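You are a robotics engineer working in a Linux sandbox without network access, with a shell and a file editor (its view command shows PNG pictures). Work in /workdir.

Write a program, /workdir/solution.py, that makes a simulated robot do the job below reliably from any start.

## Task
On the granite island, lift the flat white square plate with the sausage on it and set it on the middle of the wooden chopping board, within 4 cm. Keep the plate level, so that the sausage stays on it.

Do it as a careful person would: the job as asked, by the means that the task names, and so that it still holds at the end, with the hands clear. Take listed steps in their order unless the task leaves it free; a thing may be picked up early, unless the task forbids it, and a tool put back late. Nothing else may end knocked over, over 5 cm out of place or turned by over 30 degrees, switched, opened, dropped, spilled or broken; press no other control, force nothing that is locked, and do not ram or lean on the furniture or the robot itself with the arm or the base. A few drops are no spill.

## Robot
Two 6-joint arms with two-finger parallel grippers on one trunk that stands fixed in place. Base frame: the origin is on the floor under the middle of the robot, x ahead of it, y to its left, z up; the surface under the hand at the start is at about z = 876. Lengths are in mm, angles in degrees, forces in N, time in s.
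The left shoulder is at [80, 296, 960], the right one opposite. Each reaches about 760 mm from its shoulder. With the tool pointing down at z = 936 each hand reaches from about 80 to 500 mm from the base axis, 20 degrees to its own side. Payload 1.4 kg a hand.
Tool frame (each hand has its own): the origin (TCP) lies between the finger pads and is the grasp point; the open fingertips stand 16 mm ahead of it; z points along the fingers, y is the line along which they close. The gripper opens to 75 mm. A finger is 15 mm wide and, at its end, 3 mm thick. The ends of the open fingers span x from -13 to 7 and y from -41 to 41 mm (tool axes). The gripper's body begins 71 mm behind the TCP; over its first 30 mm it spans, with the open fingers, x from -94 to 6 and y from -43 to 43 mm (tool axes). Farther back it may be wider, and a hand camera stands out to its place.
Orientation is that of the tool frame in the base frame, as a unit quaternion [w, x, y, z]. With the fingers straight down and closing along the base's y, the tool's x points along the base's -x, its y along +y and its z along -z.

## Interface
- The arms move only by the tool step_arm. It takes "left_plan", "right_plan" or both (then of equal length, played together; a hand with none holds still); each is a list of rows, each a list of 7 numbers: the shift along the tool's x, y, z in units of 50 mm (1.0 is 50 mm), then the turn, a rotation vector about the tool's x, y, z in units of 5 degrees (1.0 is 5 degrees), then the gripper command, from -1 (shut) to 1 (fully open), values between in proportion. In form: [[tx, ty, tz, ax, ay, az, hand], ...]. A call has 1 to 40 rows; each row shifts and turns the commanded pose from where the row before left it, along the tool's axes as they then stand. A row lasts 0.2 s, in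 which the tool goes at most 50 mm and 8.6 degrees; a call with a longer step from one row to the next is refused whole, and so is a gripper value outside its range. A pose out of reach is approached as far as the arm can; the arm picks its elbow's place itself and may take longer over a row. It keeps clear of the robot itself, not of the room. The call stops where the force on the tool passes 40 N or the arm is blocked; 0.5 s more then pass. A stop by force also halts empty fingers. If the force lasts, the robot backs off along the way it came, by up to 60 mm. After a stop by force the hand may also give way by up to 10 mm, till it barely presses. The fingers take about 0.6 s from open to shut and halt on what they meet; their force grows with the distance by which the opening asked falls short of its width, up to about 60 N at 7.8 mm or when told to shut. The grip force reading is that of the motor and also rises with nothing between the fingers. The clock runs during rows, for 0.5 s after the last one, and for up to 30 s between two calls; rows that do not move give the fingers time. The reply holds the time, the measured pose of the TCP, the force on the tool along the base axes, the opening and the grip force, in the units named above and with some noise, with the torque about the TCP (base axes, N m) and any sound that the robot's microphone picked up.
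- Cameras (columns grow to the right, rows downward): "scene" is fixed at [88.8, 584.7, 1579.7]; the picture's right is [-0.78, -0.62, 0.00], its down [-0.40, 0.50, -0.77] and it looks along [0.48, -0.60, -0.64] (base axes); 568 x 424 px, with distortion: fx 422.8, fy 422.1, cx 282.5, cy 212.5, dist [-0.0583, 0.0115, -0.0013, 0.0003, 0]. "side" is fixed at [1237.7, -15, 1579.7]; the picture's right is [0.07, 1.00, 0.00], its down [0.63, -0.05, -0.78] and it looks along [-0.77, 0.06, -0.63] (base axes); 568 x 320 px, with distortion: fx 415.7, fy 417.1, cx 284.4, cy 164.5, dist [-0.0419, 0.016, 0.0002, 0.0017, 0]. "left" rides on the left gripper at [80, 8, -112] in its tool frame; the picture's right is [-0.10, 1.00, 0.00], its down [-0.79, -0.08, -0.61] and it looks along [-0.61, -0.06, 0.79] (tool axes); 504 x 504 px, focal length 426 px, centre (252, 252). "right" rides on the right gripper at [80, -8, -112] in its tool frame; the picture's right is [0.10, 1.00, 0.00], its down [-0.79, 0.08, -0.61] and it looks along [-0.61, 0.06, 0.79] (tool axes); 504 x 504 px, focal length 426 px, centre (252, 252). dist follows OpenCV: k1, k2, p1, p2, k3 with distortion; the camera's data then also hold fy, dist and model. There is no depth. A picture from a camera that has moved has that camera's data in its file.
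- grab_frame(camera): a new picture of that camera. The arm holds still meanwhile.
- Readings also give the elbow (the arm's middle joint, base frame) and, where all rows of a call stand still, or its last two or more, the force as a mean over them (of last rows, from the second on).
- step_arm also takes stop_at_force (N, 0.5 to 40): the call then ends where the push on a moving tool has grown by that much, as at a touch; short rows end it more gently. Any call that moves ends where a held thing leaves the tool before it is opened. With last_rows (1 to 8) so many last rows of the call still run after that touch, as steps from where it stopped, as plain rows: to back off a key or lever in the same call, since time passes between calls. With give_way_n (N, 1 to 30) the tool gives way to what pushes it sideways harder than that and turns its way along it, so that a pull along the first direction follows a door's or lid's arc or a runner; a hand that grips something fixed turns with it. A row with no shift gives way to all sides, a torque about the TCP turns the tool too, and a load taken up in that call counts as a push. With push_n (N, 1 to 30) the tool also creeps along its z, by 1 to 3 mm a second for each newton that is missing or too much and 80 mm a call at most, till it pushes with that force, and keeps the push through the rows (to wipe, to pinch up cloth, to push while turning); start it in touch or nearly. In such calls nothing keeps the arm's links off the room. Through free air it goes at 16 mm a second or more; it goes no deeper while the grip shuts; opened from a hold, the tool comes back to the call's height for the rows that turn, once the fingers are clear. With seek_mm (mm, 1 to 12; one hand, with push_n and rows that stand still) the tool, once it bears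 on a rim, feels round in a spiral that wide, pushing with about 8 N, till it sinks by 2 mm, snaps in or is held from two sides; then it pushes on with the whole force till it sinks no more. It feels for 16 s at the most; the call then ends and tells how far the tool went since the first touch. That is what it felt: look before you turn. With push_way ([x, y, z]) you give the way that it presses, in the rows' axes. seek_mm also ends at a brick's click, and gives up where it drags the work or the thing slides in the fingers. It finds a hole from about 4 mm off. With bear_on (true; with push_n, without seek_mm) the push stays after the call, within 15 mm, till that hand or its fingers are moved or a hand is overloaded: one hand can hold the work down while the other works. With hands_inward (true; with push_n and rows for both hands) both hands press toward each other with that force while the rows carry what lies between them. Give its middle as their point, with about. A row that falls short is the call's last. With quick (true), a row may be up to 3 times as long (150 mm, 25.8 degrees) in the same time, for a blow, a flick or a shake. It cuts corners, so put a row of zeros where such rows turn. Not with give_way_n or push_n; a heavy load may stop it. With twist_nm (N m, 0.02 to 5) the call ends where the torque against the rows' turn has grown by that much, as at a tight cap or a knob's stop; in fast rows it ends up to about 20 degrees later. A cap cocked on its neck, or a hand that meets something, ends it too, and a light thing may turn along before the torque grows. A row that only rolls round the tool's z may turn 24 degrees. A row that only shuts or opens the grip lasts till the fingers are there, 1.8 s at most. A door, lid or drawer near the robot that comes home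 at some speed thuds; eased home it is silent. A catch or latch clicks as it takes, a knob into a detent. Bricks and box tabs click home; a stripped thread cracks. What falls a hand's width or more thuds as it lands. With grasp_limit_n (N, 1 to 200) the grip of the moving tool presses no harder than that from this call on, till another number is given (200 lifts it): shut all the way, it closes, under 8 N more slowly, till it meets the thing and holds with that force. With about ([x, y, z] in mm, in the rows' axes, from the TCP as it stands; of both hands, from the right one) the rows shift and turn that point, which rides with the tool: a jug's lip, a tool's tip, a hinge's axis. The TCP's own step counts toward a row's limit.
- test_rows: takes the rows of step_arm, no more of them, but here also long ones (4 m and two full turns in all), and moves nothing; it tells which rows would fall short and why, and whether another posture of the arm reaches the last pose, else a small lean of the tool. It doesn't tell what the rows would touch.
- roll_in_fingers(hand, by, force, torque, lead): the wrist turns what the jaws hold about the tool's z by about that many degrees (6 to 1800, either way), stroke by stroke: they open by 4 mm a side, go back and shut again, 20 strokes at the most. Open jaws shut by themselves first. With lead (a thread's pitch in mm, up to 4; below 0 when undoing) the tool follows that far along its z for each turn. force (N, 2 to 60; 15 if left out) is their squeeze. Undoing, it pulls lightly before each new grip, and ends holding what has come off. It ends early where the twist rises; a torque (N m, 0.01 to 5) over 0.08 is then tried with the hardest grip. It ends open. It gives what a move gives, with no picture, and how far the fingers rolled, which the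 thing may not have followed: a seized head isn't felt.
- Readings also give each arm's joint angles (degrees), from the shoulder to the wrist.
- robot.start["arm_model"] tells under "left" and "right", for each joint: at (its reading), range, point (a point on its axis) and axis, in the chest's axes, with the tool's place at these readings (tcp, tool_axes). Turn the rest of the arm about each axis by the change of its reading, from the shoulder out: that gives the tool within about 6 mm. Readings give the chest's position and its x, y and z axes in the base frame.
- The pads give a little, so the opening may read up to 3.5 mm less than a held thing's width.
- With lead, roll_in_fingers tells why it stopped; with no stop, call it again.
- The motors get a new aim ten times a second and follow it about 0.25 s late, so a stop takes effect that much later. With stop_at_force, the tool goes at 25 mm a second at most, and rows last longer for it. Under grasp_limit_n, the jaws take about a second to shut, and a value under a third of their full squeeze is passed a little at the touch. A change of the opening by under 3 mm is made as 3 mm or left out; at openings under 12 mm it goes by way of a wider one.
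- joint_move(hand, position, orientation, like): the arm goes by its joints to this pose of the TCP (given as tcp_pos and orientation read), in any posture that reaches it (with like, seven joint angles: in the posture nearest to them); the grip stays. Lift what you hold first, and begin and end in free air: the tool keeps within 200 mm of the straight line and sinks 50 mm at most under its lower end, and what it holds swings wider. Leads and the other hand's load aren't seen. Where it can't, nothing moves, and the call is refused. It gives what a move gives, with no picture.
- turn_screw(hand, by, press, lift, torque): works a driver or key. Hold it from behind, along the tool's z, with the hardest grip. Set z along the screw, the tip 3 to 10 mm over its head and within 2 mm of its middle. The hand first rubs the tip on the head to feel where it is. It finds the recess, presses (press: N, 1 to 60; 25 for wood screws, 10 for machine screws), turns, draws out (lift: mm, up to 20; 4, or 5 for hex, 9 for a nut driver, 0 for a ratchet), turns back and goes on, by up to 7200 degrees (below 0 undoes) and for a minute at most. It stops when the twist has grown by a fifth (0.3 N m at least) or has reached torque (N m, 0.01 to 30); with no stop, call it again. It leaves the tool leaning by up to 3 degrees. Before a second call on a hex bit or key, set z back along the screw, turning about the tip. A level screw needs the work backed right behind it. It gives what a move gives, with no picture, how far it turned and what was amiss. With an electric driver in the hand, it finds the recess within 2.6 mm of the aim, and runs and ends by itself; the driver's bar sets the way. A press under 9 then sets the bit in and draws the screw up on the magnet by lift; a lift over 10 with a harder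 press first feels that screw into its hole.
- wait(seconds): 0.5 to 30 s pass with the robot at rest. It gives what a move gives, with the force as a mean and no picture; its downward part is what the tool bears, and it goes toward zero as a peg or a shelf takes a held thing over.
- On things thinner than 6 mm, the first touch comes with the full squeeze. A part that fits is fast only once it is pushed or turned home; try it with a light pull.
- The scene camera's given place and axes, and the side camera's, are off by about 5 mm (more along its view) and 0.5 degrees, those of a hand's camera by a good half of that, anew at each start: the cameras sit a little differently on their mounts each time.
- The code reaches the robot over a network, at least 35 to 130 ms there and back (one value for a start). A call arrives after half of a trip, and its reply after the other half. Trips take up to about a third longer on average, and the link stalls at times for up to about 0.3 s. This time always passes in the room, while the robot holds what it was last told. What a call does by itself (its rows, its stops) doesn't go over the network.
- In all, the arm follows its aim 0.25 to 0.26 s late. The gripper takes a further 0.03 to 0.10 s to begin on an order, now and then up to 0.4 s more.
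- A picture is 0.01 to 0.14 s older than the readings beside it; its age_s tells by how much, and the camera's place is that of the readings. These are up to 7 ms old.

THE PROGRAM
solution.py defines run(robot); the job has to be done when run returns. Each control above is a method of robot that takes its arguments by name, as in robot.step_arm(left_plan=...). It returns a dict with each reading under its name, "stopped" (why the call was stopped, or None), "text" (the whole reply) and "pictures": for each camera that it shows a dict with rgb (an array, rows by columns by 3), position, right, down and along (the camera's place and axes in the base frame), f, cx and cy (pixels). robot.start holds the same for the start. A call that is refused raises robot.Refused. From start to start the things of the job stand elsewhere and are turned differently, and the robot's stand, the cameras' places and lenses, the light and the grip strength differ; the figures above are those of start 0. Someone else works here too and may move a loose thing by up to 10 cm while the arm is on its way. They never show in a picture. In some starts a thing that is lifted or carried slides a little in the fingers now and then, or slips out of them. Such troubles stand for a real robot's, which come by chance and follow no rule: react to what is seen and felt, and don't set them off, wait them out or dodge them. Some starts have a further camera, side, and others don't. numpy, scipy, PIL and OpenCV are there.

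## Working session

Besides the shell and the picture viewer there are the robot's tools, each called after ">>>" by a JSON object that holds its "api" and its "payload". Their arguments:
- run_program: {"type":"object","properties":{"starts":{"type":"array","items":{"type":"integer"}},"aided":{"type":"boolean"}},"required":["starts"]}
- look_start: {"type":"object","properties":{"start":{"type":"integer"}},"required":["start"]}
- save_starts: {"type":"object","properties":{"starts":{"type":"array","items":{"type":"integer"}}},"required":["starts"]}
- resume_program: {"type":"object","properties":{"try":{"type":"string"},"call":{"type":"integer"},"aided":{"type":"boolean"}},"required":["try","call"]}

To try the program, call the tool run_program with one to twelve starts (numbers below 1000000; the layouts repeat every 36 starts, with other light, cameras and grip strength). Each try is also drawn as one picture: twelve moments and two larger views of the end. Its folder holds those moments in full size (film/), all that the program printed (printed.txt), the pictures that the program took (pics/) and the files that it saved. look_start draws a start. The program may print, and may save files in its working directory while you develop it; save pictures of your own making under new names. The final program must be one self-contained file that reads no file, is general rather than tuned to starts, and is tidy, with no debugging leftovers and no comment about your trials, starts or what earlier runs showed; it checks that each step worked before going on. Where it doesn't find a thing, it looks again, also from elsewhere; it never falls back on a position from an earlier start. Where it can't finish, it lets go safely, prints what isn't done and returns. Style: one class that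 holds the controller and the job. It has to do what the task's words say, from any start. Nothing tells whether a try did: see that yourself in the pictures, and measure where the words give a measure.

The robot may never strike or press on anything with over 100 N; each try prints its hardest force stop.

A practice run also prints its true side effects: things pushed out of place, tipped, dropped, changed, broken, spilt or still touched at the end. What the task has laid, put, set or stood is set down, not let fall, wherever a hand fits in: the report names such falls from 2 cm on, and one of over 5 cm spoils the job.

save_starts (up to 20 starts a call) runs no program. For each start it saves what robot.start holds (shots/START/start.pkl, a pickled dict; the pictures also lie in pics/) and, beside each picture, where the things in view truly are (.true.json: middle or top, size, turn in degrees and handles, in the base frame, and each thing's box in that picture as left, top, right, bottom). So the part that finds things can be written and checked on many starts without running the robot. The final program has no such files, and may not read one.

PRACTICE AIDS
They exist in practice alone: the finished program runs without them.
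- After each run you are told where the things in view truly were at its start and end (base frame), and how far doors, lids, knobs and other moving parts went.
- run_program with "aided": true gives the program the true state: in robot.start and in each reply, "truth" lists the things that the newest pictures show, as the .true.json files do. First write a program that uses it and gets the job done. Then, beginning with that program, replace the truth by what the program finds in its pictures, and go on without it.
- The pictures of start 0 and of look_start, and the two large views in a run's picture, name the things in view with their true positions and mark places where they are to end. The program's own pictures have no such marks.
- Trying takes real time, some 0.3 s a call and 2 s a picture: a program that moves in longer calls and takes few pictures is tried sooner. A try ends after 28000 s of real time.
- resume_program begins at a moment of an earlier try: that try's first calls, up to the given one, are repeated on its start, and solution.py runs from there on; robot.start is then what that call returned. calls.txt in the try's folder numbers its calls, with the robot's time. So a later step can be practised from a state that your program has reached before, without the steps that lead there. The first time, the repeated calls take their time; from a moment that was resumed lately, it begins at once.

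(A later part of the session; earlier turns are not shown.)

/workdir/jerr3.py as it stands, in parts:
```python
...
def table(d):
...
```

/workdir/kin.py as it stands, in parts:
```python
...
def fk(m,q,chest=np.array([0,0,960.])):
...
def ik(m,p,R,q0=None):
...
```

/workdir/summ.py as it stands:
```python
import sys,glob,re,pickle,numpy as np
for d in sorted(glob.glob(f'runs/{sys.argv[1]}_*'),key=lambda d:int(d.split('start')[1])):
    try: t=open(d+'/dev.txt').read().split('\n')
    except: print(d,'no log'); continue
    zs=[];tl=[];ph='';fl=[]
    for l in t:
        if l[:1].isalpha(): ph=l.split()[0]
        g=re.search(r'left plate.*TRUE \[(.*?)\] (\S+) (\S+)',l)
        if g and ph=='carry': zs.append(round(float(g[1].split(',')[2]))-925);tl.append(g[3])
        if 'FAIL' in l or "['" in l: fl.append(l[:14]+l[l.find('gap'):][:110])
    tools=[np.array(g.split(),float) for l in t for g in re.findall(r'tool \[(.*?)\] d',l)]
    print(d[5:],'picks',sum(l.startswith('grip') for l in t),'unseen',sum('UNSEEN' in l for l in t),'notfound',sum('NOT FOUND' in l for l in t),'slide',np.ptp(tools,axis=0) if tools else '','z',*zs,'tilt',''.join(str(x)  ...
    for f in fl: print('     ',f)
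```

>>> {"api": "run_program", "payload": {"starts": [55,56,57,58,60,61,62,63]}}

```text
start 55: the program ran to its end; ended at 64 s after 62 calls; force stops 0; side effects: none; picture: runs/022_start55/film.png
truly, at the start (base frame, mm): square plate middle [528.0, -87.0, 925.0], turned 90.0 degrees; board top [687.0, 334.0, 936.0], turned 39.0 degrees; bay leaf middle [242.0, 487.0, 935.0], turned 48.0 degrees; bay leaf middle [206.0, 495.0, 936.0], turned 108.0 degrees; spice dish middle [217.0, 460.0, 930.0], turned 90.0 degrees; utensil crock middle [340.0, 570.0, 994.0], turned 90.0 degrees; onion middle [453.0, -274.0, 947.0], turned 109.0 degrees; onion middle [517.0, -330.0, 952.0], turned 89.0 degrees; square bowl middle [525.0, -481.0, 945.0], turned 84.0 degrees; smoked sausage middle [526.0, -88.0, 934.0]; tomato middle [607.0, -248.0, 948.0]; tomato middle [675.0, -360.0, 947.0]; vegetable cupboard drawer middle [595.0, -67.0, 758.0], slid to 0.0 (shut 0.0, open 370.0); wooden spoon middle [440.0, 810.0, 922.0], turned 94.0 degrees; ladle middle [540.0, -705.0, 958.0], turned -178.0 degrees
truly, at the end (base frame, mm): square plate middle [687.0, 333.0, 947.0], turned 95.0 degrees; board top [687.0, 334.0, 936.0], turned 39.0 degrees; onion middle [453.0, -274.0, 947.0], turned 109.0 degrees; onion middle [517.0, -330.0, 952.0], turned 89.0 degrees; square bowl middle [525.0, -481.0, 945.0], turned 84.0 degrees; spice dish middle [217.0, 460.0, 930.0], turned 90.0 degrees; bay leaf middle [242.0, 487.0, 935.0], turned 48.0 degrees; bay leaf middle [206.0, 495.0, 936.0], turned 108.0 degrees; ladle middle [540.0, -705.0, 958.0], turned -178.0 degrees; utensil crock middle [340.0, 570.0, 994.0], turned 90.0 degrees; tomato middle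 [607.0, -248.0, 948.0]; smoked sausage middle [685.0, 332.0, 956.0]; wooden board middle [687.0, 334.0, 925.0], turned 39.0 degrees; tomato middle [675.0, -360.0, 947.0]
truly, parts that move: vegetable cupboard drawer slides from 0 (shut) to 370 (open) mm: 0 at the start, 0 to 0 on the way, 0 at the end
Done: the plate stands 2 mm from the board's middle.

start 56: the program ran to its end; ended at 97 s after 76 calls; force stops 0; side effects: none; picture: runs/022_start56/film.png
truly, at the start (base frame, mm): square plate middle [528.0, -37.0, 925.0], turned 90.0 degrees; board top [698.0, 317.0, 936.0], turned 61.0 degrees; onion middle [453.0, -224.0, 947.0], turned 109.0 degrees; onion middle [517.0, -280.0, 952.0], turned 89.0 degrees; spice dish middle [217.0, 510.0, 930.0], turned 90.0 degrees; square bowl middle [525.0, -431.0, 945.0], turned 84.0 degrees; bay leaf middle [242.0, 537.0, 935.0], turned 48.0 degrees; smoked sausage middle [526.0, -38.0, 934.0]; bay leaf middle [206.0, 545.0, 936.0], turned 108.0 degrees; tomato middle [607.0, -198.0, 948.0]; utensil crock middle [340.0, 620.0, 994.0], turned 90.0 degrees; tomato middle [675.0, -310.0, 947.0]; vegetable cupboard drawer middle [595.0, -17.0, 758.0], slid to 0.0 (shut 0.0, open 370.0); wooden board middle [698.0, 317.0, 925.0], turned 61.0 degrees
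truly, at the end (base frame, mm): square plate middle [697.0, 313.0, 947.0], turned 94.0 degrees; board top [698.0, 317.0, 936.0], turned 61.0 degrees; onion middle [453.0, -224.0, 947.0], turned 109.0 degrees; square bowl middle [525.0, -431.0, 945.0], turned 84.0 degrees; onion middle [517.0, -280.0, 952.0], turned 89.0 degrees; ladle middle [540.0, -655.0, 958.0], turned -178.0 degrees; spice dish middle [217.0, 510.0, 930.0], turned 90.0 degrees; bay leaf middle [242.0, 537.0, 935.0], turned 48.0 degrees; smoked sausage middle [693.0, 312.0, 956.0]; bay leaf middle [206.0, 545.0, 936.0], turned 108.0 degrees; wooden board middle [698.0, 317.0, 925.0], turned 61.0 degrees; olive oil bottle middle [270.0, -800.0, 1058.0], turned 100.0 degrees; tomato middle [607.0, -198.0, 948.0]; utensil crock middle [340.0, 620.0, 994.0], turned 90.0 degrees; vegetable cupboard drawer middle [595.0, -17.0, 758.0], slid to 0.0 (shut 0.0, open 370.0); tomato middle [675.0, -310.0, 947.0]
truly, parts that move: vegetable cupboard drawer slides from 0 (shut) to 370 (open) mm: 0 at the start, 0 to 0 on the way, 0 at the end
Done: the plate stands 9 mm from the board's middle.

start 57: the program ran to its end; ended at 61 s after 63 calls; force stops 0; side effects: none; picture: runs/022_start57/film.png
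truly, at the start (base frame, mm): square plate middle [528.0, 13.0, 925.0], turned 90.0 degrees; board top [668.0, 408.0, 936.0], turned 92.0 degrees; onion middle [453.0, -174.0, 947.0], turned 109.0 degrees; onion middle [517.0, -230.0, 952.0], turned 89.0 degrees; square bowl middle [525.0, -381.0, 945.0], turned 84.0 degrees; spice dish middle [217.0, 560.0, 930.0], turned 90.0 degrees; bay leaf middle [242.0, 587.0, 935.0], turned 48.0 degrees; bay leaf middle [206.0, 595.0, 936.0], turned 108.0 degrees; tomato middle [607.0, -148.0, 948.0]; smoked sausage middle [526.0, 12.0, 934.0]; wooden board middle [668.0, 408.0, 925.0], turned 92.0 degrees; tomato middle [675.0, -260.0, 947.0]; utensil crock middle [340.0, 670.0, 994.0], turned 90.0 degrees; ladle middle [540.0, -605.0, 958.0], turned -178.0 degrees; vegetable cupboard drawer middle [595.0, 33.0, 758.0], slid to 0.0 (shut 0.0, open 370.0)
truly, at the end (base frame, mm): square plate middle [668.0, 408.0, 947.0], turned 105.0 degrees; board top [668.0, 408.0, 936.0], turned 92.0 degrees; square bowl middle [525.0, -381.0, 945.0], turned 84.0 degrees; ladle middle [540.0, -605.0, 958.0], turned -178.0 degrees; onion middle [453.0, -174.0, 947.0], turned 109.0 degrees; onion middle [517.0, -230.0, 952.0], turned 89.0 degrees; olive oil bottle middle [270.0, -750.0, 1058.0], turned 100.0 degrees; spice dish middle [217.0, 560.0, 930.0], turned 90.0 degrees; smoked sausage middle [667.0, 406.0, 956.0]; bay leaf middle [242.0, 587.0, 935.0], turned 48.0 degrees; wooden board middle [668.0, 408.0, 925.0], turned 92.0 degrees; vegetable cupboard drawer middle [595.0, 33.0, 758.0], slid to 0.0 (shut 0.0, open 370.0); bay leaf middle [206.0, 595.0, 936.0], turned 108.0 degrees; tomato middle [607.0, -148.0, 948.0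]
truly, parts that move: vegetable cupboard drawer slides from 0 (shut) to 370 (open) mm: 0 at the start, 0 to 0 on the way, 0 at the end
Done: the plate stands 1 mm from the board's middle.

start 58: the program ran to its end; ended at 53 s after 56 calls; force stops 0; side effects: none; picture: runs/022_start58/film.png
truly, at the start (base frame, mm): square plate middle [528.0, -87.0, 925.0], turned 90.0 degrees; board top [587.0, 259.0, 936.0], turned 124.0 degrees; bay leaf middle [242.0, 487.0, 935.0], turned 48.0 degrees; spice dish middle [217.0, 460.0, 930.0], turned 90.0 degrees; bay leaf middle [206.0, 495.0, 936.0], turned 108.0 degrees; onion middle [453.0, -274.0, 947.0], turned 109.0 degrees; utensil crock middle [340.0, 570.0, 994.0], turned 90.0 degrees; onion middle [517.0, -330.0, 952.0], turned 89.0 degrees; square bowl middle [525.0, -481.0, 945.0], turned 84.0 degrees; smoked sausage middle [526.0, -88.0, 934.0]; tomato middle [607.0, -248.0, 948.0]; tomato middle [675.0, -360.0, 947.0]; vegetable cupboard drawer middle [595.0, -67.0, 758.0], slid to 0.0 (shut 0.0, open 370.0); wooden board middle [587.0, 259.0, 925.0], turned 124.0 degrees; wooden spoon middle [440.0, 810.0, 922.0], turned 94.0 degrees; ladle middle [540.0, -705.0, 958.0], turned -178.0 degrees
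truly, at the end (base frame, mm): square plate middle [590.0, 261.0, 947.0], turned 94.0 degrees; board top [587.0, 259.0, 936.0], turned 124.0 degrees; onion middle [453.0, -274.0, 947.0], turned 109.0 degrees; smoked sausage middle [588.0, 260.0, 956.0]; wooden board middle [587.0, 259.0, 925.0], turned 124.0 degrees; onion middle [517.0, -330.0, 952.0], turned 89.0 degrees; square bowl middle [525.0, -481.0, 945.0], turned 84.0 degrees; spice dish middle [217.0, 460.0, 930.0], turned 90.0 degrees; bay leaf middle [242.0, 487.0, 935.0], turned 48.0 degrees; bay leaf middle [206.0, 495.0, 936.0], turned 108.0 degrees; utensil crock middle [340.0, 570.0, 994.0], turned 90.0 degrees; ladle middle [540.0, -705.0, 958.0], turned -178.0 degrees; tomato middle [607.0, -248.0, 948.0]; tomato middle [675.0, -360.0, 947.0]; olive oil bottle middle [270.0, -850.0, 1058.0], turned 100.0 degrees
truly, parts that move: vegetable cupboard drawer slides from 0 (shut) to 370 (open) mm: 0 at the start, 0 to 0 on the way, 0 at the end
Done: the plate stands 3 mm from the board's middle.

start 60: the program ran to its end; ended at 100 s after 77 calls; force stops 0; side effects: none; picture: runs/022_start60/film.png
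truly, at the start (base frame, mm): square plate middle [528.0, -37.0, 925.0], turned 90.0 degrees; board top [630.0, 314.0, 936.0], turned 22.0 degrees; onion middle [453.0, -224.0, 947.0], turned 109.0 degrees; onion middle [517.0, -280.0, 952.0], turned 89.0 degrees; spice dish middle [217.0, 510.0, 930.0], turned 90.0 degrees; bay leaf middle [242.0, 537.0, 935.0], turned 48.0 degrees; square bowl middle [525.0, -431.0, 945.0], turned 84.0 degrees; smoked sausage middle [526.0, -38.0, 934.0]; bay leaf middle [206.0, 545.0, 936.0], turned 108.0 degrees; tomato middle [607.0, -198.0, 948.0]; wooden board middle [630.0, 314.0, 925.0], turned 22.0 degrees; utensil crock middle [340.0, 620.0, 994.0], turned 90.0 degrees; tomato middle [675.0, -310.0, 947.0]; vegetable cupboard drawer middle [595.0, -17.0, 758.0], slid to 0.0 (shut 0.0, open 370.0)
truly, at the end (base frame, mm): square plate middle [633.0, 308.0, 947.0], turned 95.0 degrees; board top [630.0, 314.0, 936.0], turned 21.0 degrees; onion middle [453.0, -224.0, 947.0], turned 109.0 degrees; square bowl middle [525.0, -431.0, 945.0], turned 84.0 degrees; smoked sausage middle [625.0, 309.0, 955.0]; onion middle [517.0, -280.0, 952.0], turned 89.0 degrees; wooden board middle [630.0, 314.0, 925.0], turned 21.0 degrees; spice dish middle [217.0, 510.0, 930.0], turned 90.0 degrees; ladle middle [540.0, -655.0, 958.0], turned -178.0 degrees; bay leaf middle [242.0, 537.0, 935.0], turned 48.0 degrees; bay leaf middle [206.0, 545.0, 936.0], turned 108.0 degrees; olive oil bottle middle [270.0, -800.0, 1058.0], turned 100.0 degrees; utensil crock middle [340.0, 620.0, 994.0], turned 90.0 degrees; tomato middle [607.0, -198.0, 948.0]; vegetable cupboard drawer middle [595.0, -17.0, 758.0], slid to 0.0 (shut 0.0,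 open 370.0); tomato middle [675.0, -310.0, 947.0]
truly, parts that move: vegetable cupboard drawer slides from 0 (shut) to 370 (open) mm: 0 at the start, 0 to 0 on the way, 0 at the end
Done: the plate stands 7 mm from the board's middle.

start 61: the program ran to its end; ended at 57 s after 59 calls; force stops 0; side effects: none; picture: runs/022_start61/film.png
truly, at the start (base frame, mm): square plate middle [528.0, -37.0, 925.0], turned 90.0 degrees; board top [619.0, 345.0, 936.0], turned -61.0 degrees; onion middle [453.0, -224.0, 947.0], turned 109.0 degrees; onion middle [517.0, -280.0, 952.0], turned 89.0 degrees; spice dish middle [217.0, 510.0, 930.0], turned 90.0 degrees; square bowl middle [525.0, -431.0, 945.0], turned 84.0 degrees; bay leaf middle [242.0, 537.0, 935.0], turned 48.0 degrees; smoked sausage middle [526.0, -38.0, 934.0]; tomato middle [607.0, -198.0, 948.0]; bay leaf middle [206.0, 545.0, 936.0], turned 108.0 degrees; wooden board middle [619.0, 345.0, 925.0], turned -61.0 degrees; tomato middle [675.0, -310.0, 947.0]; utensil crock middle [340.0, 620.0, 994.0], turned 90.0 degrees; vegetable cupboard drawer middle [595.0, -17.0, 758.0], slid to 0.0 (shut 0.0, open 370.0); ladle middle [540.0, -655.0, 958.0], turned -178.0 degrees
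truly, at the end (base frame, mm): square plate middle [618.0, 348.0, 947.0], turned 101.0 degrees; board top [619.0, 345.0, 936.0], turned -61.0 degrees; onion middle [453.0, -224.0, 947.0], turned 109.0 degrees; square bowl middle [525.0, -431.0, 945.0], turned 84.0 degrees; onion middle [517.0, -280.0, 952.0], turned 89.0 degrees; smoked sausage middle [616.0, 346.0, 956.0]; wooden board middle [619.0, 345.0, 925.0], turned -61.0 degrees; spice dish middle [217.0, 510.0, 930.0], turned 90.0 degrees; ladle middle [540.0, -655.0, 958.0], turned -178.0 degrees; bay leaf middle [242.0, 537.0, 935.0], turned 48.0 degrees; bay leaf middle [206.0, 545.0, 936.0], turned 108.0 degrees; olive oil bottle middle [270.0, -800.0, 1058.0], turned 100.0 degrees; tomato middle [607.0, -198.0, 948.0]; utensil crock middle [340.0, 620.0, 994.0], turned 90.0 degrees; tomato middle [675.0, -310.0, 947.0]; vegetable cupboard drawer middle [595.0, -17.0, 758.0], slid to 0.0 (shut 0.0, open 370.0)
truly, parts that move: vegetable cupboard drawer slides from 0 (shut) to 370 (open) mm: 0 at the start, 0 to 0 on the way, 0 at the end
Done: the plate stands 1 mm from the board's middle.

start 62: the program ran to its end; ended at 56 s after 60 calls; force stops 0; side effects: none; picture: runs/022_start62/film.png
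truly, at the start (base frame, mm): square plate middle [528.0, -37.0, 925.0], turned 90.0 degrees; board top [628.0, 326.0, 936.0], turned 67.0 degrees; onion middle [453.0, -224.0, 947.0], turned 109.0 degrees; onion middle [517.0, -280.0, 952.0], turned 89.0 degrees; spice dish middle [217.0, 510.0, 930.0], turned 90.0 degrees; square bowl middle [525.0, -431.0, 945.0], turned 84.0 degrees; smoked sausage middle [526.0, -38.0, 934.0]; tomato middle [607.0, -198.0, 948.0]; wooden board middle [628.0, 326.0, 925.0], turned 67.0 degrees; tomato middle [675.0, -310.0, 947.0]; utensil crock middle [340.0, 620.0, 994.0], turned 90.0 degrees; vegetable cupboard drawer middle [595.0, -17.0, 758.0], slid to 0.0 (shut 0.0, open 370.0); ladle middle [540.0, -655.0, 958.0], turned -178.0 degrees
truly, at the end (base frame, mm): square plate middle [629.0, 327.0, 947.0], turned 98.0 degrees; board top [628.0, 326.0, 936.0], turned 67.0 degrees; onion middle [453.0, -224.0, 947.0], turned 109.0 degrees; square bowl middle [525.0, -431.0, 945.0], turned 84.0 degrees; onion middle [517.0, -280.0, 952.0], turned 89.0 degrees; smoked sausage middle [627.0, 325.0, 956.0]; wooden board middle [628.0, 326.0, 925.0], turned 67.0 degrees; spice dish middle [217.0, 510.0, 930.0], turned 90.0 degrees; ladle middle [540.0, -655.0, 958.0], turned -178.0 degrees; olive oil bottle middle [270.0, -800.0, 1058.0], turned 100.0 degrees; utensil crock middle [340.0, 620.0, 994.0], turned 90.0 degrees; tomato middle [607.0, -198.0, 948.0]; vegetable cupboard drawer middle [595.0, -17.0, 758.0], slid to 0.0 (shut 0.0, open 370.0); tomato middle [675.0, -310.0, 947.0]; lid middle [270.0, -800.0, 1195.0], turned 100.0 degrees
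truly, parts that move: vegetable cupboard drawer slides from 0 (shut) to 370 (open) mm: 0 at the start, 0 to 0 on the way, 0 at the end
Done: the plate stands 6 mm from the board's middle.

start 63: the program ran to its end; ended at 58 s after 59 calls; force stops 0; side effects: none; picture: runs/022_start63/film.png
truly, at the start (base frame, mm): square plate middle [528.0, -37.0, 925.0], turned 90.0 degrees; board top [634.0, 351.0, 936.0], turned -28.0 degrees; onion middle [453.0, -224.0, 947.0], turned 109.0 degrees; onion middle [517.0, -280.0, 952.0], turned 89.0 degrees; spice dish middle [217.0, 510.0, 930.0], turned 90.0 degrees; square bowl middle [525.0, -431.0, 945.0], turned 84.0 degrees; smoked sausage middle [526.0, -38.0, 934.0]; bay leaf middle [206.0, 545.0, 936.0], turned 108.0 degrees; tomato middle [607.0, -198.0, 948.0]; wooden board middle [634.0, 351.0, 925.0], turned -28.0 degrees; tomato middle [675.0, -310.0, 947.0]; utensil crock middle [340.0, 620.0, 994.0], turned 90.0 degrees; vegetable cupboard drawer middle [595.0, -17.0, 758.0], slid to 0.0 (shut 0.0, open 370.0)
truly, at the end (base frame, mm): square plate middle [626.0, 350.0, 947.0], turned 101.0 degrees; board top [634.0, 351.0, 936.0], turned -28.0 degrees; onion middle [453.0, -224.0, 947.0], turned 109.0 degrees; square bowl middle [525.0, -431.0, 945.0], turned 84.0 degrees; onion middle [517.0, -280.0, 952.0], turned 89.0 degrees; ladle middle [540.0, -655.0, 958.0], turned -178.0 degrees; spice dish middle [217.0, 510.0, 930.0], turned 90.0 degrees; smoked sausage middle [624.0, 348.0, 956.0]; wooden board middle [634.0, 351.0, 925.0], turned -28.0 degrees; bay leaf middle [206.0, 545.0, 936.0], turned 108.0 degrees; olive oil bottle middle [270.0, -800.0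, 1058.0], turned 100.0 degrees; tomato middle [607.0, -198.0, 948.0]; utensil crock middle [340.0, 620.0, 994.0], turned 90.0 degrees; tomato middle [675.0, -310.0, 947.0]; vegetable cupboard drawer middle [595.0, -17.0, 758.0], slid to 0.0 (shut 0.0, open 370.0); lid middle [270.0, -800.0, 1195.0], turned 100.0 degrees
truly, parts that move: vegetable cupboard drawer slides from 0 (shut) to 370 (open) mm: 0 at the start, 0 to 0 on the way, 0 at the end
Done: the plate stands 6 mm from the board's middle.
```

```bash
cd /workdir && python3 summ.py 022; for s in 56 60; do echo == $s; grep -v "scene board" runs/022_start$s/dev.txt | sed -n '19,200p' | cut -c1-150 | head -48; done
```

```text
022_start55 picks 1 unseen 0 notfound 1 slide [2. 2. 1.] z tilt 
022_start56 picks 1 unseen 0 notfound 0 slide [3. 2. 1.] z tilt 
      carry l t44.7 gap 2.9 50.1 FAIL stopped in row 10 (left hand): the arm was blocked; the commanded pose is now the measured o
      carry l t54.8 gap 2.9 50.6 FAIL stopped in row 10 (left hand): the arm was blocked; the commanded pose is now the measured o
      carry l t62.2 gap 2.9 50.1 FAIL stopped in row 12 (left hand): the arm was blocked; the commanded pose is now the measured o
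      carry l t65.9 gap 2.9 50.0 FAIL stopped in row 13 (left hand): the arm was blocked; the commanded pose is now the measured o
      carry l t71.1 gap 2.9 50.4 FAIL stopped in row 17 (left hand): the arm was blocked; the commanded pose is now the measured o
      carry l t74.9 gap 2.9 49.7 FAIL stopped in row 14 (left hand): the arm was blocked; the commanded pose is now the measured o
      carry l t80.0 gap 2.9 49.9 FAIL stopped in row 16 (left hand): the arm was blocked; the commanded pose is now the measured o
022_start57 picks 1 unseen 0 notfound 2 slide [2. 2. 0.] z tilt 
022_start58 picks 1 unseen 0 notfound 0 slide [2. 1. 1.] z tilt 
022_start60 picks 1 unseen 0 notfound 0 slide [1. 3. 2.] z tilt 
      carry l t46.4 gap 2.8 52.5 FAIL stopped in row 8 (left hand): the arm was blocked; the commanded pose is now the measured on
      carry l t52.8 gap 2.8 52.1 FAIL stopped in row 9 (left hand): the arm was blocked; the commanded pose is now the measured on
      carry l t56.0 gap 2.8 51.8 FAIL stopped in row 10 (left hand): the arm was blocked; the commanded pose is now the measured o
      carry l t63.7 gap 2.8 52.3 FAIL stopped in row 7 (left hand): the arm was blocked; the commanded pose is now the measured on
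      carry l t67.0 gap 2.8 52.0 FAIL stopped in row 11 (left hand): the arm was blocked; the commanded pose is now the measured o
      carry l t72.3 gap 2.8 52.3 FAIL stopped in row 16 (left hand): the arm was blocked; the commanded pose is now the measured o
      carry l t78.9 gap 2.8 52.1 FAIL stopped in row 7 (left hand): the arm was blocked; the commanded pose is now the measured on
      carry l t82.1 gap 2.8 51.9 FAIL stopped in row 10 (left hand): the arm was blocked; the commanded pose is now the measured o
      set_down l t86gap 2.8 51.9 FAIL stopped in row 16 (left hand): the arm was blocked; the commanded pose is now the measured o
022_start61 picks 1 unseen 0 notfound 1 slide [2. 2. 1.] z tilt 
022_start62 picks 1 unseen 0 notfound 0 slide [1. 2. 2.] z tilt 
022_start63 picks 1 unseen 0 notfound 0 slide [1. 1. 1.] z tilt 
== 56
carry l t20.1 [426. -44. 947.] lag [ -1.  -1. -13.] e0 oz-12 [ 1.  1. -0.] Fz -3.7 gap 2.9 50.2  
   #6 left plate [540. -42. 942.] [0.7 1.7 1.4] s0.28 a0.83  tool [ 1. 51. 79.] d[-0.2  0.5  0.8]
carry l t21.5 [423. -42. 952.] lag [ -3.   1. -28.] e0 oz-12 [ 2.  3. -1.] Fz -4.2 gap 2.9 49.9  
   #7 left plate [537. -42. 945.] [ 1.6  2.6 -0. ] s0.27 a0.83  tool [-1. 50. 79.] d[-0.2  0.8  0.1]
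carry l t23.1 [423. -43. 954.] lag [ -6.   3. -42.] e0 oz-12 [ 5.  6. -2.] Fz -5.7 gap 2.9 50.1  
   #8 left plate [536. -43. 947.] [ 2.3  2.9 -0.5] s0.27 a0.83  tool [-0. 50. 79.] d[-0.3  1.   0.2]
   #9 scene plate [537. -40. 942.] [ 1.3  3.7 -0.7] s0.86 a1.00  
carry l t25.4 [424. -45. 964.] lag [ -6.   6. -49.] e0 oz-15 [ 6.  7. -3.] Fz -5.4 gap 2.9 49.5  
   #10 left plate [539. -41. 956.] [1.2 1.4 0.4] s0.26 a0.81  tool [ 1. 50. 79.] d[-0.2  1.   0.7]
   #11 scene plate [540. -44. 954.] [ 1.   1.6 -0.2] s0.85 a1.00  
carry l t27.6 [426. -48. 971.] lag [ -3.   2. -49.] e1 oz-16 [ 5.  7. -3.] Fz -5.5 gap 2.9 50.0  
   #12 left plate [541. -48. 965.] [-0.3 -0.4 -0.5] s0.27 a0.83  tool [-2. 50. 79.] d[-0.   0.8 -0.5]
   #13 scene plate [542. -49. 963.] [-0.7 -0.2  0.2] s0.86 a1.00  
carry l t30.1 [449.   0. 981.] lag [ -5.  -1. -42.] e0 oz-18 [ 5.  6. -2.] Fz -5.9 gap 2.9 49.5  
   #14 left plate [566.   3. 974.] [-0.1 -1.   1.2] s0.26 a0.81  tool [-2. 49. 79.] d[ 0.1  1.  -0.7]
   #15 scene plate [563.   0. 973.] [-0.6 -0.6  1.7] s0.86 a1.00  
carry l t32.4 [472.  54. 984.] lag [ -7.  -1. -42.] e0 oz-18 [ 4.  7. -2.] Fz -5.2 gap 2.9 50.2  
   #16 left plate [587.  58. 973.] [-0.7  1.2  3.7] s0.26 a0.79  tool [ 1. 49. 80.] d[-0.2  1.3  0.9]
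   #17 scene plate [584.  56. 973.] [-0.6  1.5  2.7] s0.84 a1.00  
carry l t34.7 [496. 112. 977.] lag [ -9.   0. -48.] e0 oz-18 [ 4.  8. -2.] Fz -4.1 gap 2.9 49.8  
   #18 left plate [607. 110. 966.] [0.1 1.3 1.8] s0.24 a0.75  tool [-1. 49. 79.] d[-0.   1.1 -0.2]
   #19 scene plate [607. 111. 963.] [-0.6  1.7  2.1] s0.84 a1.00  
carry l t37.6 [521. 162. 982.] lag [-10.  -1. -53.] e1 oz-21 [ 4.  9. -2.] Fz -5.5 gap 2.9 50.2  
   #20 left plate [632. 163. 969.] [-0.3  0.9  3.2] s0.24 a0.73  tool [-2. 49. 79.] d[ 0.1  0.9 -0.5]
   #21 scene plate [632. 162. 966.] [-1.3  1.4  3.9] s0.84 a1.00  
carry l t40.8 [545. 216. 982.] lag [-12.   0. -59.] e4 oz-22 [ 3. 11. -1.] Fz -4.1 gap 2.9 49.9  
   #22 left plate [656. 219. 966.] [-1.3  1.8  4.5] s0.23 a0.70  tool [-1. 49. 80.] d[-0.4  1.3  0.1]
   #23 scene plate [656. 217. 964.] [-1.5  2.   4.6] s0.84 a1.00  
carry l t44.7 [566. 269. 975.] lag [-12.   0. -66.] e61 oz-24 [ 3. 13. -2.] Fz -0.8 gap 2.9 50.1 FAIL stopped in row 10 (left hand): the arm was block
carry l t47.4 [567. 268. 979.] lag [-11.  -1. -63.] e15 oz-24 [ 2. 11. -1.] Fz -6.8 gap 2.9 50.2  
   #24 left plate [678. 269. 959.] [-2.7  2.6  5. ] s0.23 a0.69  tool [ 0. 49. 80.] d[-0.8  1.5  0.4]
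   #25 scene plate [677. 269. 959.] [-3.2  2.4  5. ] s0.84 a1.00  
carry l t50.9 [572. 269. 988.] lag [-13.  -2. -66.] e17 oz-25 [ 1. 13. -1.] Fz -4.2 gap 2.9 50.0  
   #26 left plate [682. 268. 971.] [-0.4  1.   3.6] s0.23 a0.70  tool [-0. 50. 80.] d[-0.5  1.3  0.2]
   #27 scene plate [684. 267. 968.] [-0.9  1.3  3.8] s0.84 a1.00  
carry l t54.8 [588. 312. 975.] lag [-13.  -2. -78.] e67 oz-27 [ 1. 15.  0.] Fz -1.0 gap 2.9 50.6 FAIL stopped in row 10 (left hand): the arm was block
carry l t57.9 [588. 313. 978.] lag [-13.  -0. -76.] e24 oz-27 [ 0. 14.  1.] Fz -6.3 gap 2.9 50.3  
   #28 left plate [699. 315. 956.] [-1.4  2.5  6.1] s0.23 a0.69  tool [-0. 50. 80.] d[-0.5  1.3  0.4]
   #29 scene plate [697. 315. 956.] [-1.6  2.3  6.2] s0.83 a1.00  
carry l t62.2 [592. 310. 976.] lag [-13.  -0. -77.] e77 oz-27 [ 2. 15. -0.] Fz -0.8 gap 2.9 50.1 FAIL stopped in row 12 (left hand): the arm was block
carry l t65.9 [589. 307. 976.] lag [-13.  -0. -78.] e79 oz-27 [ 2. 15. -2.] Fz -0.9 gap 2.9 50.0 FAIL stopped in row 13 (left hand): the arm was block
   #30 left plate [699. 303. 953.] [-0.8  3.2  2.9] s0.25 a0.77  tool [ 0. 50. 80.] d[-0.5  0.9  0.6]
   #31 scene plate [701. 303. 954.] [-1.   2.8  3. ] s0.82 a1.00  
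carry l t71.1 [589. 310. 976.] lag [-13.  -0. -78.] e79 oz-27 [ 1. 15. -1.] Fz -1.8 gap 2.9 50.4 FAIL stopped in row 17 (left hand): the arm was block
carry l t74.9 [585. 311. 974.] lag [-13.  -0. -80.] e79 oz-27 [ 1. 14.  0.] Fz -0.9 gap 2.9 49.7 FAIL stopped in row 14 (left hand): the arm was block
   #32 left plate [696. 312. 953.] [-1.2  2.1  5.9] s0.24 a0.73  tool [ 1. 50. 80.] d[-0.4  0.8  0.7]
   #33 scene plate [697. 313. 953.] [-1.2  1.9  6.2] s0.84 a1.00  
carry l t80.0 [588. 310. 978.] lag [-13.  -0. -80.] e81 oz-28 [ 1. 15. -0.] Fz -1.5 gap 2.9 49.9 FAIL stopped in row 16 (left hand): the arm was block
== 60
   #5 left plate [516. -50. 939.] [0.6 0.5 2.4] s0.29 a0.89  tool [ 6. 50. 84.] d[0.7 0.5 0.7]
carry l t22.5 [425. -60. 949.] lag [-3. -8. -3.] e0 oz-11 [-1. -1. -1.] Fz -2.9 gap 2.8 52.2  
   #6 left plate [517. -49. 942.] [0.6 1.5 3. ] s0.29 a0.87  tool [ 7. 49. 85.] d[-0.2  0.7  0.6]
carry l t24.0 [424. -57. 954.] lag [ -3.  -5. -18.] e0 oz-11 [ 1.  1. -1.] Fz -3.2 gap 2.8 52.1  
   #7 left plate [516. -47. 946.] [1.5 2.7 2.5] s0.29 a0.85  tool [ 7. 49. 85.] d[-0.1  1.3  0.7]
   #8 scene plate [524. -44. 941.] [-0.1  3.6 -0.4] s0.90 a1.00  
carry l t26.2 [418. -58. 957.] lag [ -1.  -0. -33.] e0 oz-14 [ 2.  5. -2.] Fz -4.0 gap 2.8 52.2  
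   #9 left plate [519. -47. 944.] [1.6 3.8 1.7] s0.28 a0.85  tool [ 7. 49. 85.] d[0.  1.6 0.5]
carry l t28.2 [415. -62. 962.] lag [ -3.   0. -43.] e0 oz-14 [ 5.  6. -3.] Fz -5.1 gap 2.8 51.9  
   #10 left plate [515. -53. 952.] [2.3 1.8 0.8] s0.28 a0.83  tool [ 7. 47. 85.] d[-0.1  1.9  0.3]
   #11 scene plate [518. -52. 950.] [ 2.2  1.8 -1.7] s0.90 a1.00  
carry l t30.5 [414. -64. 970.] lag [ -3.   0. -47.] e0 oz-16 [ 6.  6. -3.] Fz -7.0 gap 2.8 52.1  
   #12 left plate [517. -51. 961.] [0.8 0.1 2. ] s0.28 a0.85  tool [ 7. 48. 86.] d[-0.1  2.   0.4]
   #13 scene plate [517. -54. 961.] [ 1.  -0.1 -0.6] s0.89 a0.99  
carry l t32.9 [428. -11. 983.] lag [ -4.  -3. -39.] e0 oz-17 [ 4.  5. -2.] Fz -4.8 gap 2.8 52.0  
   #14 left plate [530.   3. 975.] [-1.  -1.   4.2] s0.29 a0.89  tool [ 6. 48. 86.] d[-0.1  2.2  0.2]
   #15 scene plate [528.   3. 974.] [-1.2 -0.6  1.7] s0.91 a1.00  
carry l t35.4 [443.  48. 983.] lag [ -6.  -2. -41.] e0 oz-17 [ 4.  6. -2.] Fz -5.5 gap 2.8 51.8  
   #16 left plate [544.  62. 971.] [0.2 0.7 4.5] s0.28 a0.83  tool [ 7. 48. 86.] d[0.  2.  0.4]
   #17 scene plate [541.  61. 967.] [-0.5  1.6  1.8] s0.91 a1.00  
carry l t37.8 [459. 106. 988.] lag [ -7.  -2. -41.] e0 oz-20 [ 4.  7. -2.] Fz -5.2 gap 2.8 52.3  
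   #18 left plate [557. 119. 973.] [-0.2  1.2  4.8] s0.26 a0.79  tool [ 6. 48. 86.] d[-0.   2.1  0.1]
   #19 scene plate [556. 119. 968.] [-0.9  1.9  2.2] s0.92 a1.00  
carry l t40.3 [477. 162. 985.] lag [ -7.  -1. -47.] e0 oz-23 [ 4.  9. -2.] Fz -5.9 gap 2.8 51.5  
   #20 left plate [574. 176. 967.] [-0.2  1.3  5. ] s0.28 a0.83  tool [ 6. 47. 86.] d[-0.1  2.2 -0.1]
   #21 scene plate [572. 174. 962.] [-1.2  1.8  2.8] s0.93 a1.00  
carry l t42.8 [494. 217. 990.] lag [ -8.  -2. -52.] e0 oz-27 [ 3. 10. -1.] Fz -5.2 gap 2.8 51.7  
   #22 left plate [590. 231. 969.] [-1.   0.9  6.4] s0.25 a0.75  tool [ 6. 48. 86.] d[-0.1  2.2 -0.1]
   #23 scene plate [589. 230. 965.] [-2.   1.3  4.4] s0.93 a1.00  
carry l t46.4 [510. 273. 986.] lag [ -8.  -2. -56.] e53 oz-30 [ 3. 11. -1.] Fz -1.3 gap 2.8 52.5 FAIL stopped in row 8 (left hand): the arm was blocke
carry l t49.0 [511. 274. 991.] lag [ -7.  -1. -51.] e4 oz-30 [ 2. 10. -1.] Fz -6.6 gap 2.8 52.5  
   #24 left plate [605. 287. 965.] [-2.3  1.7  6.7] s0.26 a0.77  tool [ 6. 48. 85.] d[-0.2  1.8 -0.1]
   #25 scene plate [604. 284. 961.] [-3.6  1.9  4.7] s0.93 a1.00  
carry l t52.8 [510. 274. 985.] lag [ -7.  -1. -57.] e52 oz-33 [ 5. 12. -2.] Fz -0.3 gap 2.8 52.1 FAIL stopped in row 9 (left hand): the arm was blocke
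carry l t56.0 [509. 272. 985.] lag [ -7.  -1. -57.] e57 oz-33 [ 5. 12. -2.] Fz -1.6 gap 2.8 51.8 FAIL stopped in row 10 (left hand): the arm was block
   #26 left plate [603. 281. 954.] [-1.3  2.7  5.5] s0.27 a0.81  tool [ 6. 49. 85.] d[-0.1  1.4  0. ]
   #27 scene plate [603. 282. 957.] [-1.2  2.1  3.7] s0.93 a1.00  
carry l t60.3 [512. 274. 996.] lag [-12.  -3. -60.] e12 oz-31 [ 1. 11. -2.] Fz -6.6 gap 2.8 51.7  
   #28 left plate [604. 287. 971.] [-3.6  0.6  7.4] s0.26 a0.77  tool [ 7. 47. 86.] d[-0.   2.2  0.4]
   #29 scene plate [605. 286. 967.] [-3.8  1.2  5.1] s0.93 a1.00  
carry l t63.7 [516. 288. 986.] lag [-12.  -3. -70.] e61 oz-33 [ 4. 14. -2.] Fz -1.9 gap 2.8 52.3 FAIL stopped in row 7 (left hand): the arm was blocke
carry l t67.0 [516. 287. 985.] lag [-12.  -3. -71.] e71 oz-33 [ 4. 14. -2.] Fz -0.9 gap 2.8 52.0 FAIL stopped in row 11 (left hand): the arm was block
   #30 left plate [610. 298. 954.] [-0.4  2.4  6.5] s0.28 a0.85  tool [ 6. 49. 85.] d[-0.1  1.1  0.1]
   #31 scene plate [609. 298. 956.] [-0.7  2.   4.7] s0.93 a1.00  
carry l t72.3 [518. 286. 988.] lag [-12.  -3. -71.] e72 oz-31 [ 3. 14. -2.] Fz -0.8 gap 2.8 52.3 FAIL stopped in row 16 (left hand): the arm was block
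carry l t75.5 [ 521.  289. 1009.] lag [ -9.  -0. -50.] e20 oz-31 [ 0.  9. -1.] Fz -7.1 gap 2.8 52.0  
   #32 left plate [613. 303. 985.] [-4.7 -1.   8.3] s0.26 a0.79  tool [ 6. 47. 86.] d[-0.1  2.1 -0.1]
   #33 scene plate [614. 302. 981.] [-4.6 -0.7  6.7] s0.93 a1.00  
```

```bash
cd /workdir && cat > ferr2.py <<'EOF'
import pickle,glob,numpy as np
import matplotlib; matplotlib.use('Agg'); import matplotlib.pyplot as plt
P=[]
for d in sorted(glob.glob('runs/020*')+glob.glob('runs/022*')):
    L=pickle.load(open(f'{d}/log.pkl','rb'))
    for mv in L['moves']:
        if not mv['ok']: break
        if mv['held'] is None or mv['hand']!='left': continue
        s=mv['state'];p=np.array(s['left_tcp_pos']);F=np.array(s['left_ft_force'])
        P.append((np.linalg.norm(mv['sent'][0]-p),np.linalg.norm(mv['sent'][0]-p-mv['offset']),np.linalg.norm(F),F[2],int(d.split('start')[1])))
P=np.array(P)
np.set_printoptions(precision=1,suppress=True)
print(P[P[:,2]<5.5][np.argsort(-P[P[:,2]<5.5][:,1])][:14])
print(P[np.argsort(-P[:,1])][:14])
EOF
python3 ferr2.py 2>&1 || (sed -i '/matplotlib/d' ferr2.py; python3 ferr2.py)
```

```text
Traceback (most recent call last):
  File "/workdir/ferr2.py", line 2, in <module>
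    import matplotlib; matplotlib.use('Agg'); import matplotlib.pyplot as plt
    ^^^^^^^^^^^^^^^^^
ModuleNotFoundError: No module named 'matplotlib'
[[56.2 77.9  4.8 -4.1 56. ]
 [64.5 76.5  5.4 -3.4 40. ]
 [55.  73.4  3.9 -3.8 62. ]
 [50.1 69.3  3.1 -1.9 62. ]
 [54.2 63.8  5.3 -5.2 57. ]
 [53.1 62.9  2.2 -2.1 49. ]
 [46.5 62.8  5.2 -3.2 62. ]
 [47.7 62.7  1.  -0.9 58. ]
 [55.9 62.2  4.3 -3.  57. ]
 [55.3 61.2  4.9 -4.9 61. ]
 [58.9 60.5  3.7 -3.1 55. ]
 [44.4 60.2  5.2 -2.1 62. ]
 [55.1 59.1  5.2 -4.9 61. ]
 [56.6 58.9  2.4 -2.3 55. ]]
[[52.5 79.5  7.8 -5.2 60. ]
 [56.2 77.9  4.8 -4.1 56. ]
 [64.5 76.5  5.4 -3.4 40. ]
 [64.2 75.9  6.7 -4.6 40. ]
 [55.4 74.8  7.3 -4.3 62. ]
 [53.1 73.5  7.8 -5.5 56. ]
 [55.  73.4  3.9 -3.8 62. ]
 [61.5 70.9  8.4 -7.  40. ]
 [59.8 70.4  8.4 -5.5 49. ]
 [58.8 70.3  7.3 -5.  40. ]
 [47.4 70.3  7.7 -5.9 60. ]
 [59.  69.4 12.1 -4.8 40. ]
 [50.1 69.3  3.1 -1.9 62. ]
 [53.3 68.4  9.2 -5.2 58. ]]
```

```bash
cd /workdir && cat > jfit.py <<'EOF'
from jerr3 import *
import glob
rows=[]
for d in sorted(glob.glob('runs/020*')+glob.glob('runs/022*')):
    T=table(d[5:]);s=int(d.split('start')[1])
    for a,b in zip(T,T[1:]):
        dq=np.delete(b['q']-a['q'],2)
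        if b['nom']>35 and np.linalg.norm((b['p']-a['p'])[:2])>20: rows.append((s,b['nom']-b['lag'],*b['e'],*b['tau']*100,*dq,b['lag'],*b['p']))
R=np.array(rows);np.save('jrows.npy',R)
np.set_printoptions(precision=2,suppress=True,linewidth=200)
for j in range(6):
    k=(R[:,1]<1)&(abs(R[:,14+j])>.5)
    A=np.c_[R[k,8+j],np.sign(R[k,14+j]),np.ones(k.sum())];y=R[k,2+j]
    c=np.linalg.lstsq(A,y,rcond=None)[0];r=y-A@c
    print(j,k.sum(),(R[k,14+j]>0).sum(),'per cm, fric, const',np.round(c,3),'rms',r.std().round(2),'by start',np.array([r[R[k,0]==s].mean() for s in np.unique(R[k,0])]).round(1))
for s in (56,60):
    print(s)
    for r in R[R[:,0]==s]: print(r[21:].round(),r[20].round(),r[1].round(),'e',r[2:8].round(1),'arm',r[8:14].round(),'dq',r[14:20].round(1))
EOF
python3 jfit.py
```

```text
0 77 0 per cm, fric, const [2.58e+08 4.89e+01 4.87e+01] rms 0.13 by start [-0.1  0.1  0.1 -0.1  0.2 -0.   0.1 -0.   0.1 -0.  -0.1 -0.   0.1 -0.  -0.1]
1 71 2 per cm, fric, const [0.06 0.81 1.07] rms 0.23 by start [ 0.2 -0.   0.1  0.2  0.  -0.3  0.1  0.1 -0.1  0.  -0.2 -0.3  0.1  0.2 -0. ]
2 73 72 per cm, fric, const [ 0.03  0.68 -0.56] rms 0.27 by start [-0.4 -0.1  0.2  0.1 -0.2  0.2  0.2  0.1 -0.2  0.   0.2  0.1 -0.1 -0.3 -0.1]
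3 77 0 per cm, fric, const [ 0.3  -0.13  0.13] rms 0.45 by start [ 0.3 -0.  -0.6 -0.3  0.5 -0.1 -0.2 -0.4  0.2  0.1 -0.  -0.1  0.1  0.3  0.4]
4 74 0 per cm, fric, const [ 0.23  0.01 -0.01] rms 0.23 by start [-0.1  0.  -0.   0.  -0.1 -0.2  0.1 -0.2  0.3  0.   0.2 -0.   0.   0.2 -0.3]
5 77 0 per cm, fric, const [ 0.25  0.18 -0.18] rms 0.22 by start [-0.3  0.1  0.  -0.   0.2  0.2 -0.1 -0.1  0.3  0.  -0.  -0.1  0.   0.1 -0. ]
56
[449.   0. 981.] 42.0 0.0 e [-0.  -2.8 -1.3 -3.9  3.2 -0.8] arm [  0. -49. -38. -16.  13.  -4.] dq [-5.7 -5.8  8.  -6.2 -2.7 -4.7]
[472.  54. 984.] 42.0 0.0 e [-0.1 -2.5 -1.  -5.2  3.1 -1.2] arm [ -0. -49. -41. -18.  12.  -4.] dq [-7.2 -5.6  6.6 -2.9 -5.8 -4. ]
[496. 112. 977.] 49.0 0.0 e [-0.  -2.6 -1.3 -5.9  2.7 -1.2] arm [  0. -50. -43. -22.  10.  -5.] dq [-8.8 -3.9  8.5 -8.8 -7.9 -7. ]
[521. 162. 982.] 53.0 1.0 e [-0.2 -2.6 -1.3 -6.6  2.  -1.4] arm [  0. -52. -45. -24.   8.  -4.] dq [-8.2 -1.3  1.7 -3.1 -5.5 -4.1]
[545. 216. 982.] 56.0 4.0 e [-0.  -2.2 -1.6 -7.   1.6 -1.3] arm [  0. -54. -48. -27.   6.  -4.] dq [-9.1 -0.2  0.8 -2.4 -7.5 -4.6]
60
[428. -11. 983.] 39.0 0.0 e [-0.2 -2.7 -1.  -3.9  3.  -1.5] arm [  0. -47. -36. -14.  14.  -5.] dq [-4.9 -8.4 11.1 -6.7 -2.2 -2.2]
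[443.  48. 983.] 41.0 0.0 e [-0.2 -2.9 -0.8 -5.   2.6 -1.9] arm [  0. -46. -39. -17.  12.  -5.] dq [-6.7 -7.7 10.9 -5.5 -5.7 -5.3]
[459. 106. 988.] 42.0 0.0 e [-0.3 -2.6 -0.4 -6.6  2.2 -2.2] arm [  0. -46. -41. -20.  10.  -5.] dq [-7.7 -6.5  8.6 -6.3 -6.1 -5.8]
[477. 162. 985.] 47.0 0.0 e [-0.1 -2.7 -0.8 -6.7  2.2 -1.6] arm [  0. -47. -44. -23.   8.  -5.] dq [-9.1 -3.4  6.5 -6.8 -7.2 -5.9]
[494. 217. 990.] 53.0 0.0 e [-0.2 -2.5 -1.3 -6.8  1.5 -1.7] arm [  0. -49. -46. -26.   6.  -5.] dq [-9.6 -2.4  2.9 -3.5 -7.2 -4.3]
```

```bash
cd /workdir && cat > jfree.py <<'EOF'
from kin import *
import glob
np.set_printoptions(precision=2,suppress=True,linewidth=200)
E=[];D=[];S=[]
for d in sorted(glob.glob('runs/020*')+glob.glob('runs/022*')):
    L=pickle.load(open(f'{d}/log.pkl','rb'));m=L['arm_model']['left'];prev=None
    for mv in L['moves']:
        if not mv['ok']: break
        if mv['hand']!='left': continue
        s=mv['state'];q=np.array(s['left_joint angles']);p,R,_=fk(m,q)
        pr=np.array(s['left_tcp_pos']);w,x,y,z=s['left_orientation'];Rr=Rot.from_quat([x,y,z,w]).as_matrix()
        if prev is not None and mv['held'] is None and pr[2]+mv['offset'][2]>945:
            c=mv['sent'];qc,_=ik(m,p+c[0]-pr,c[1]@Rr.T@R,q);E.append(np.delete(qc-q,2));D.append(np.delete(q-prev,2));S.append(int(d.split('start')[1]))
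        prev=q
E=np.array(E);D=np.array(D)
for j in range(6):
    o=[]
    for lo,hi in ((-200,-10),(-10,-1.5),(1.5,10),(10,200)):
        k=(D[:,j]>lo)&(D[:,j]<hi);o.append(f'{k.sum():3d} {E[k,j].mean():5.2f}±{E[k,j].std():.2f}' if k.sum() else '  -           ')
    print(j,*o,sep=' | ')
EOF
python3 jfree.py
```

```text
0 |   1 -0.07±0.00 |   3 -1.04±0.59 |  36  0.21±0.17 |  38  0.14±0.28
1 |  39 -0.30±0.29 |  11 -0.60±0.22 |  17  0.78±0.39 |  34  0.66±0.29
2 |  21 -0.63±0.42 |  19 -0.68±0.35 |  25  0.12±0.46 |  23  0.28±0.40
3 |  28 -0.54±0.37 |  19 -0.15±0.78 |  17  0.63±0.52 |  33  0.42±0.47
4 |   -            |   3 -0.54±0.39 |  36  0.45±0.26 |  33  0.24±0.33
5 |  12 -0.40±0.20 |  19 -0.37±0.30 |  16  0.10±0.29 |  27  0.23±0.35
```

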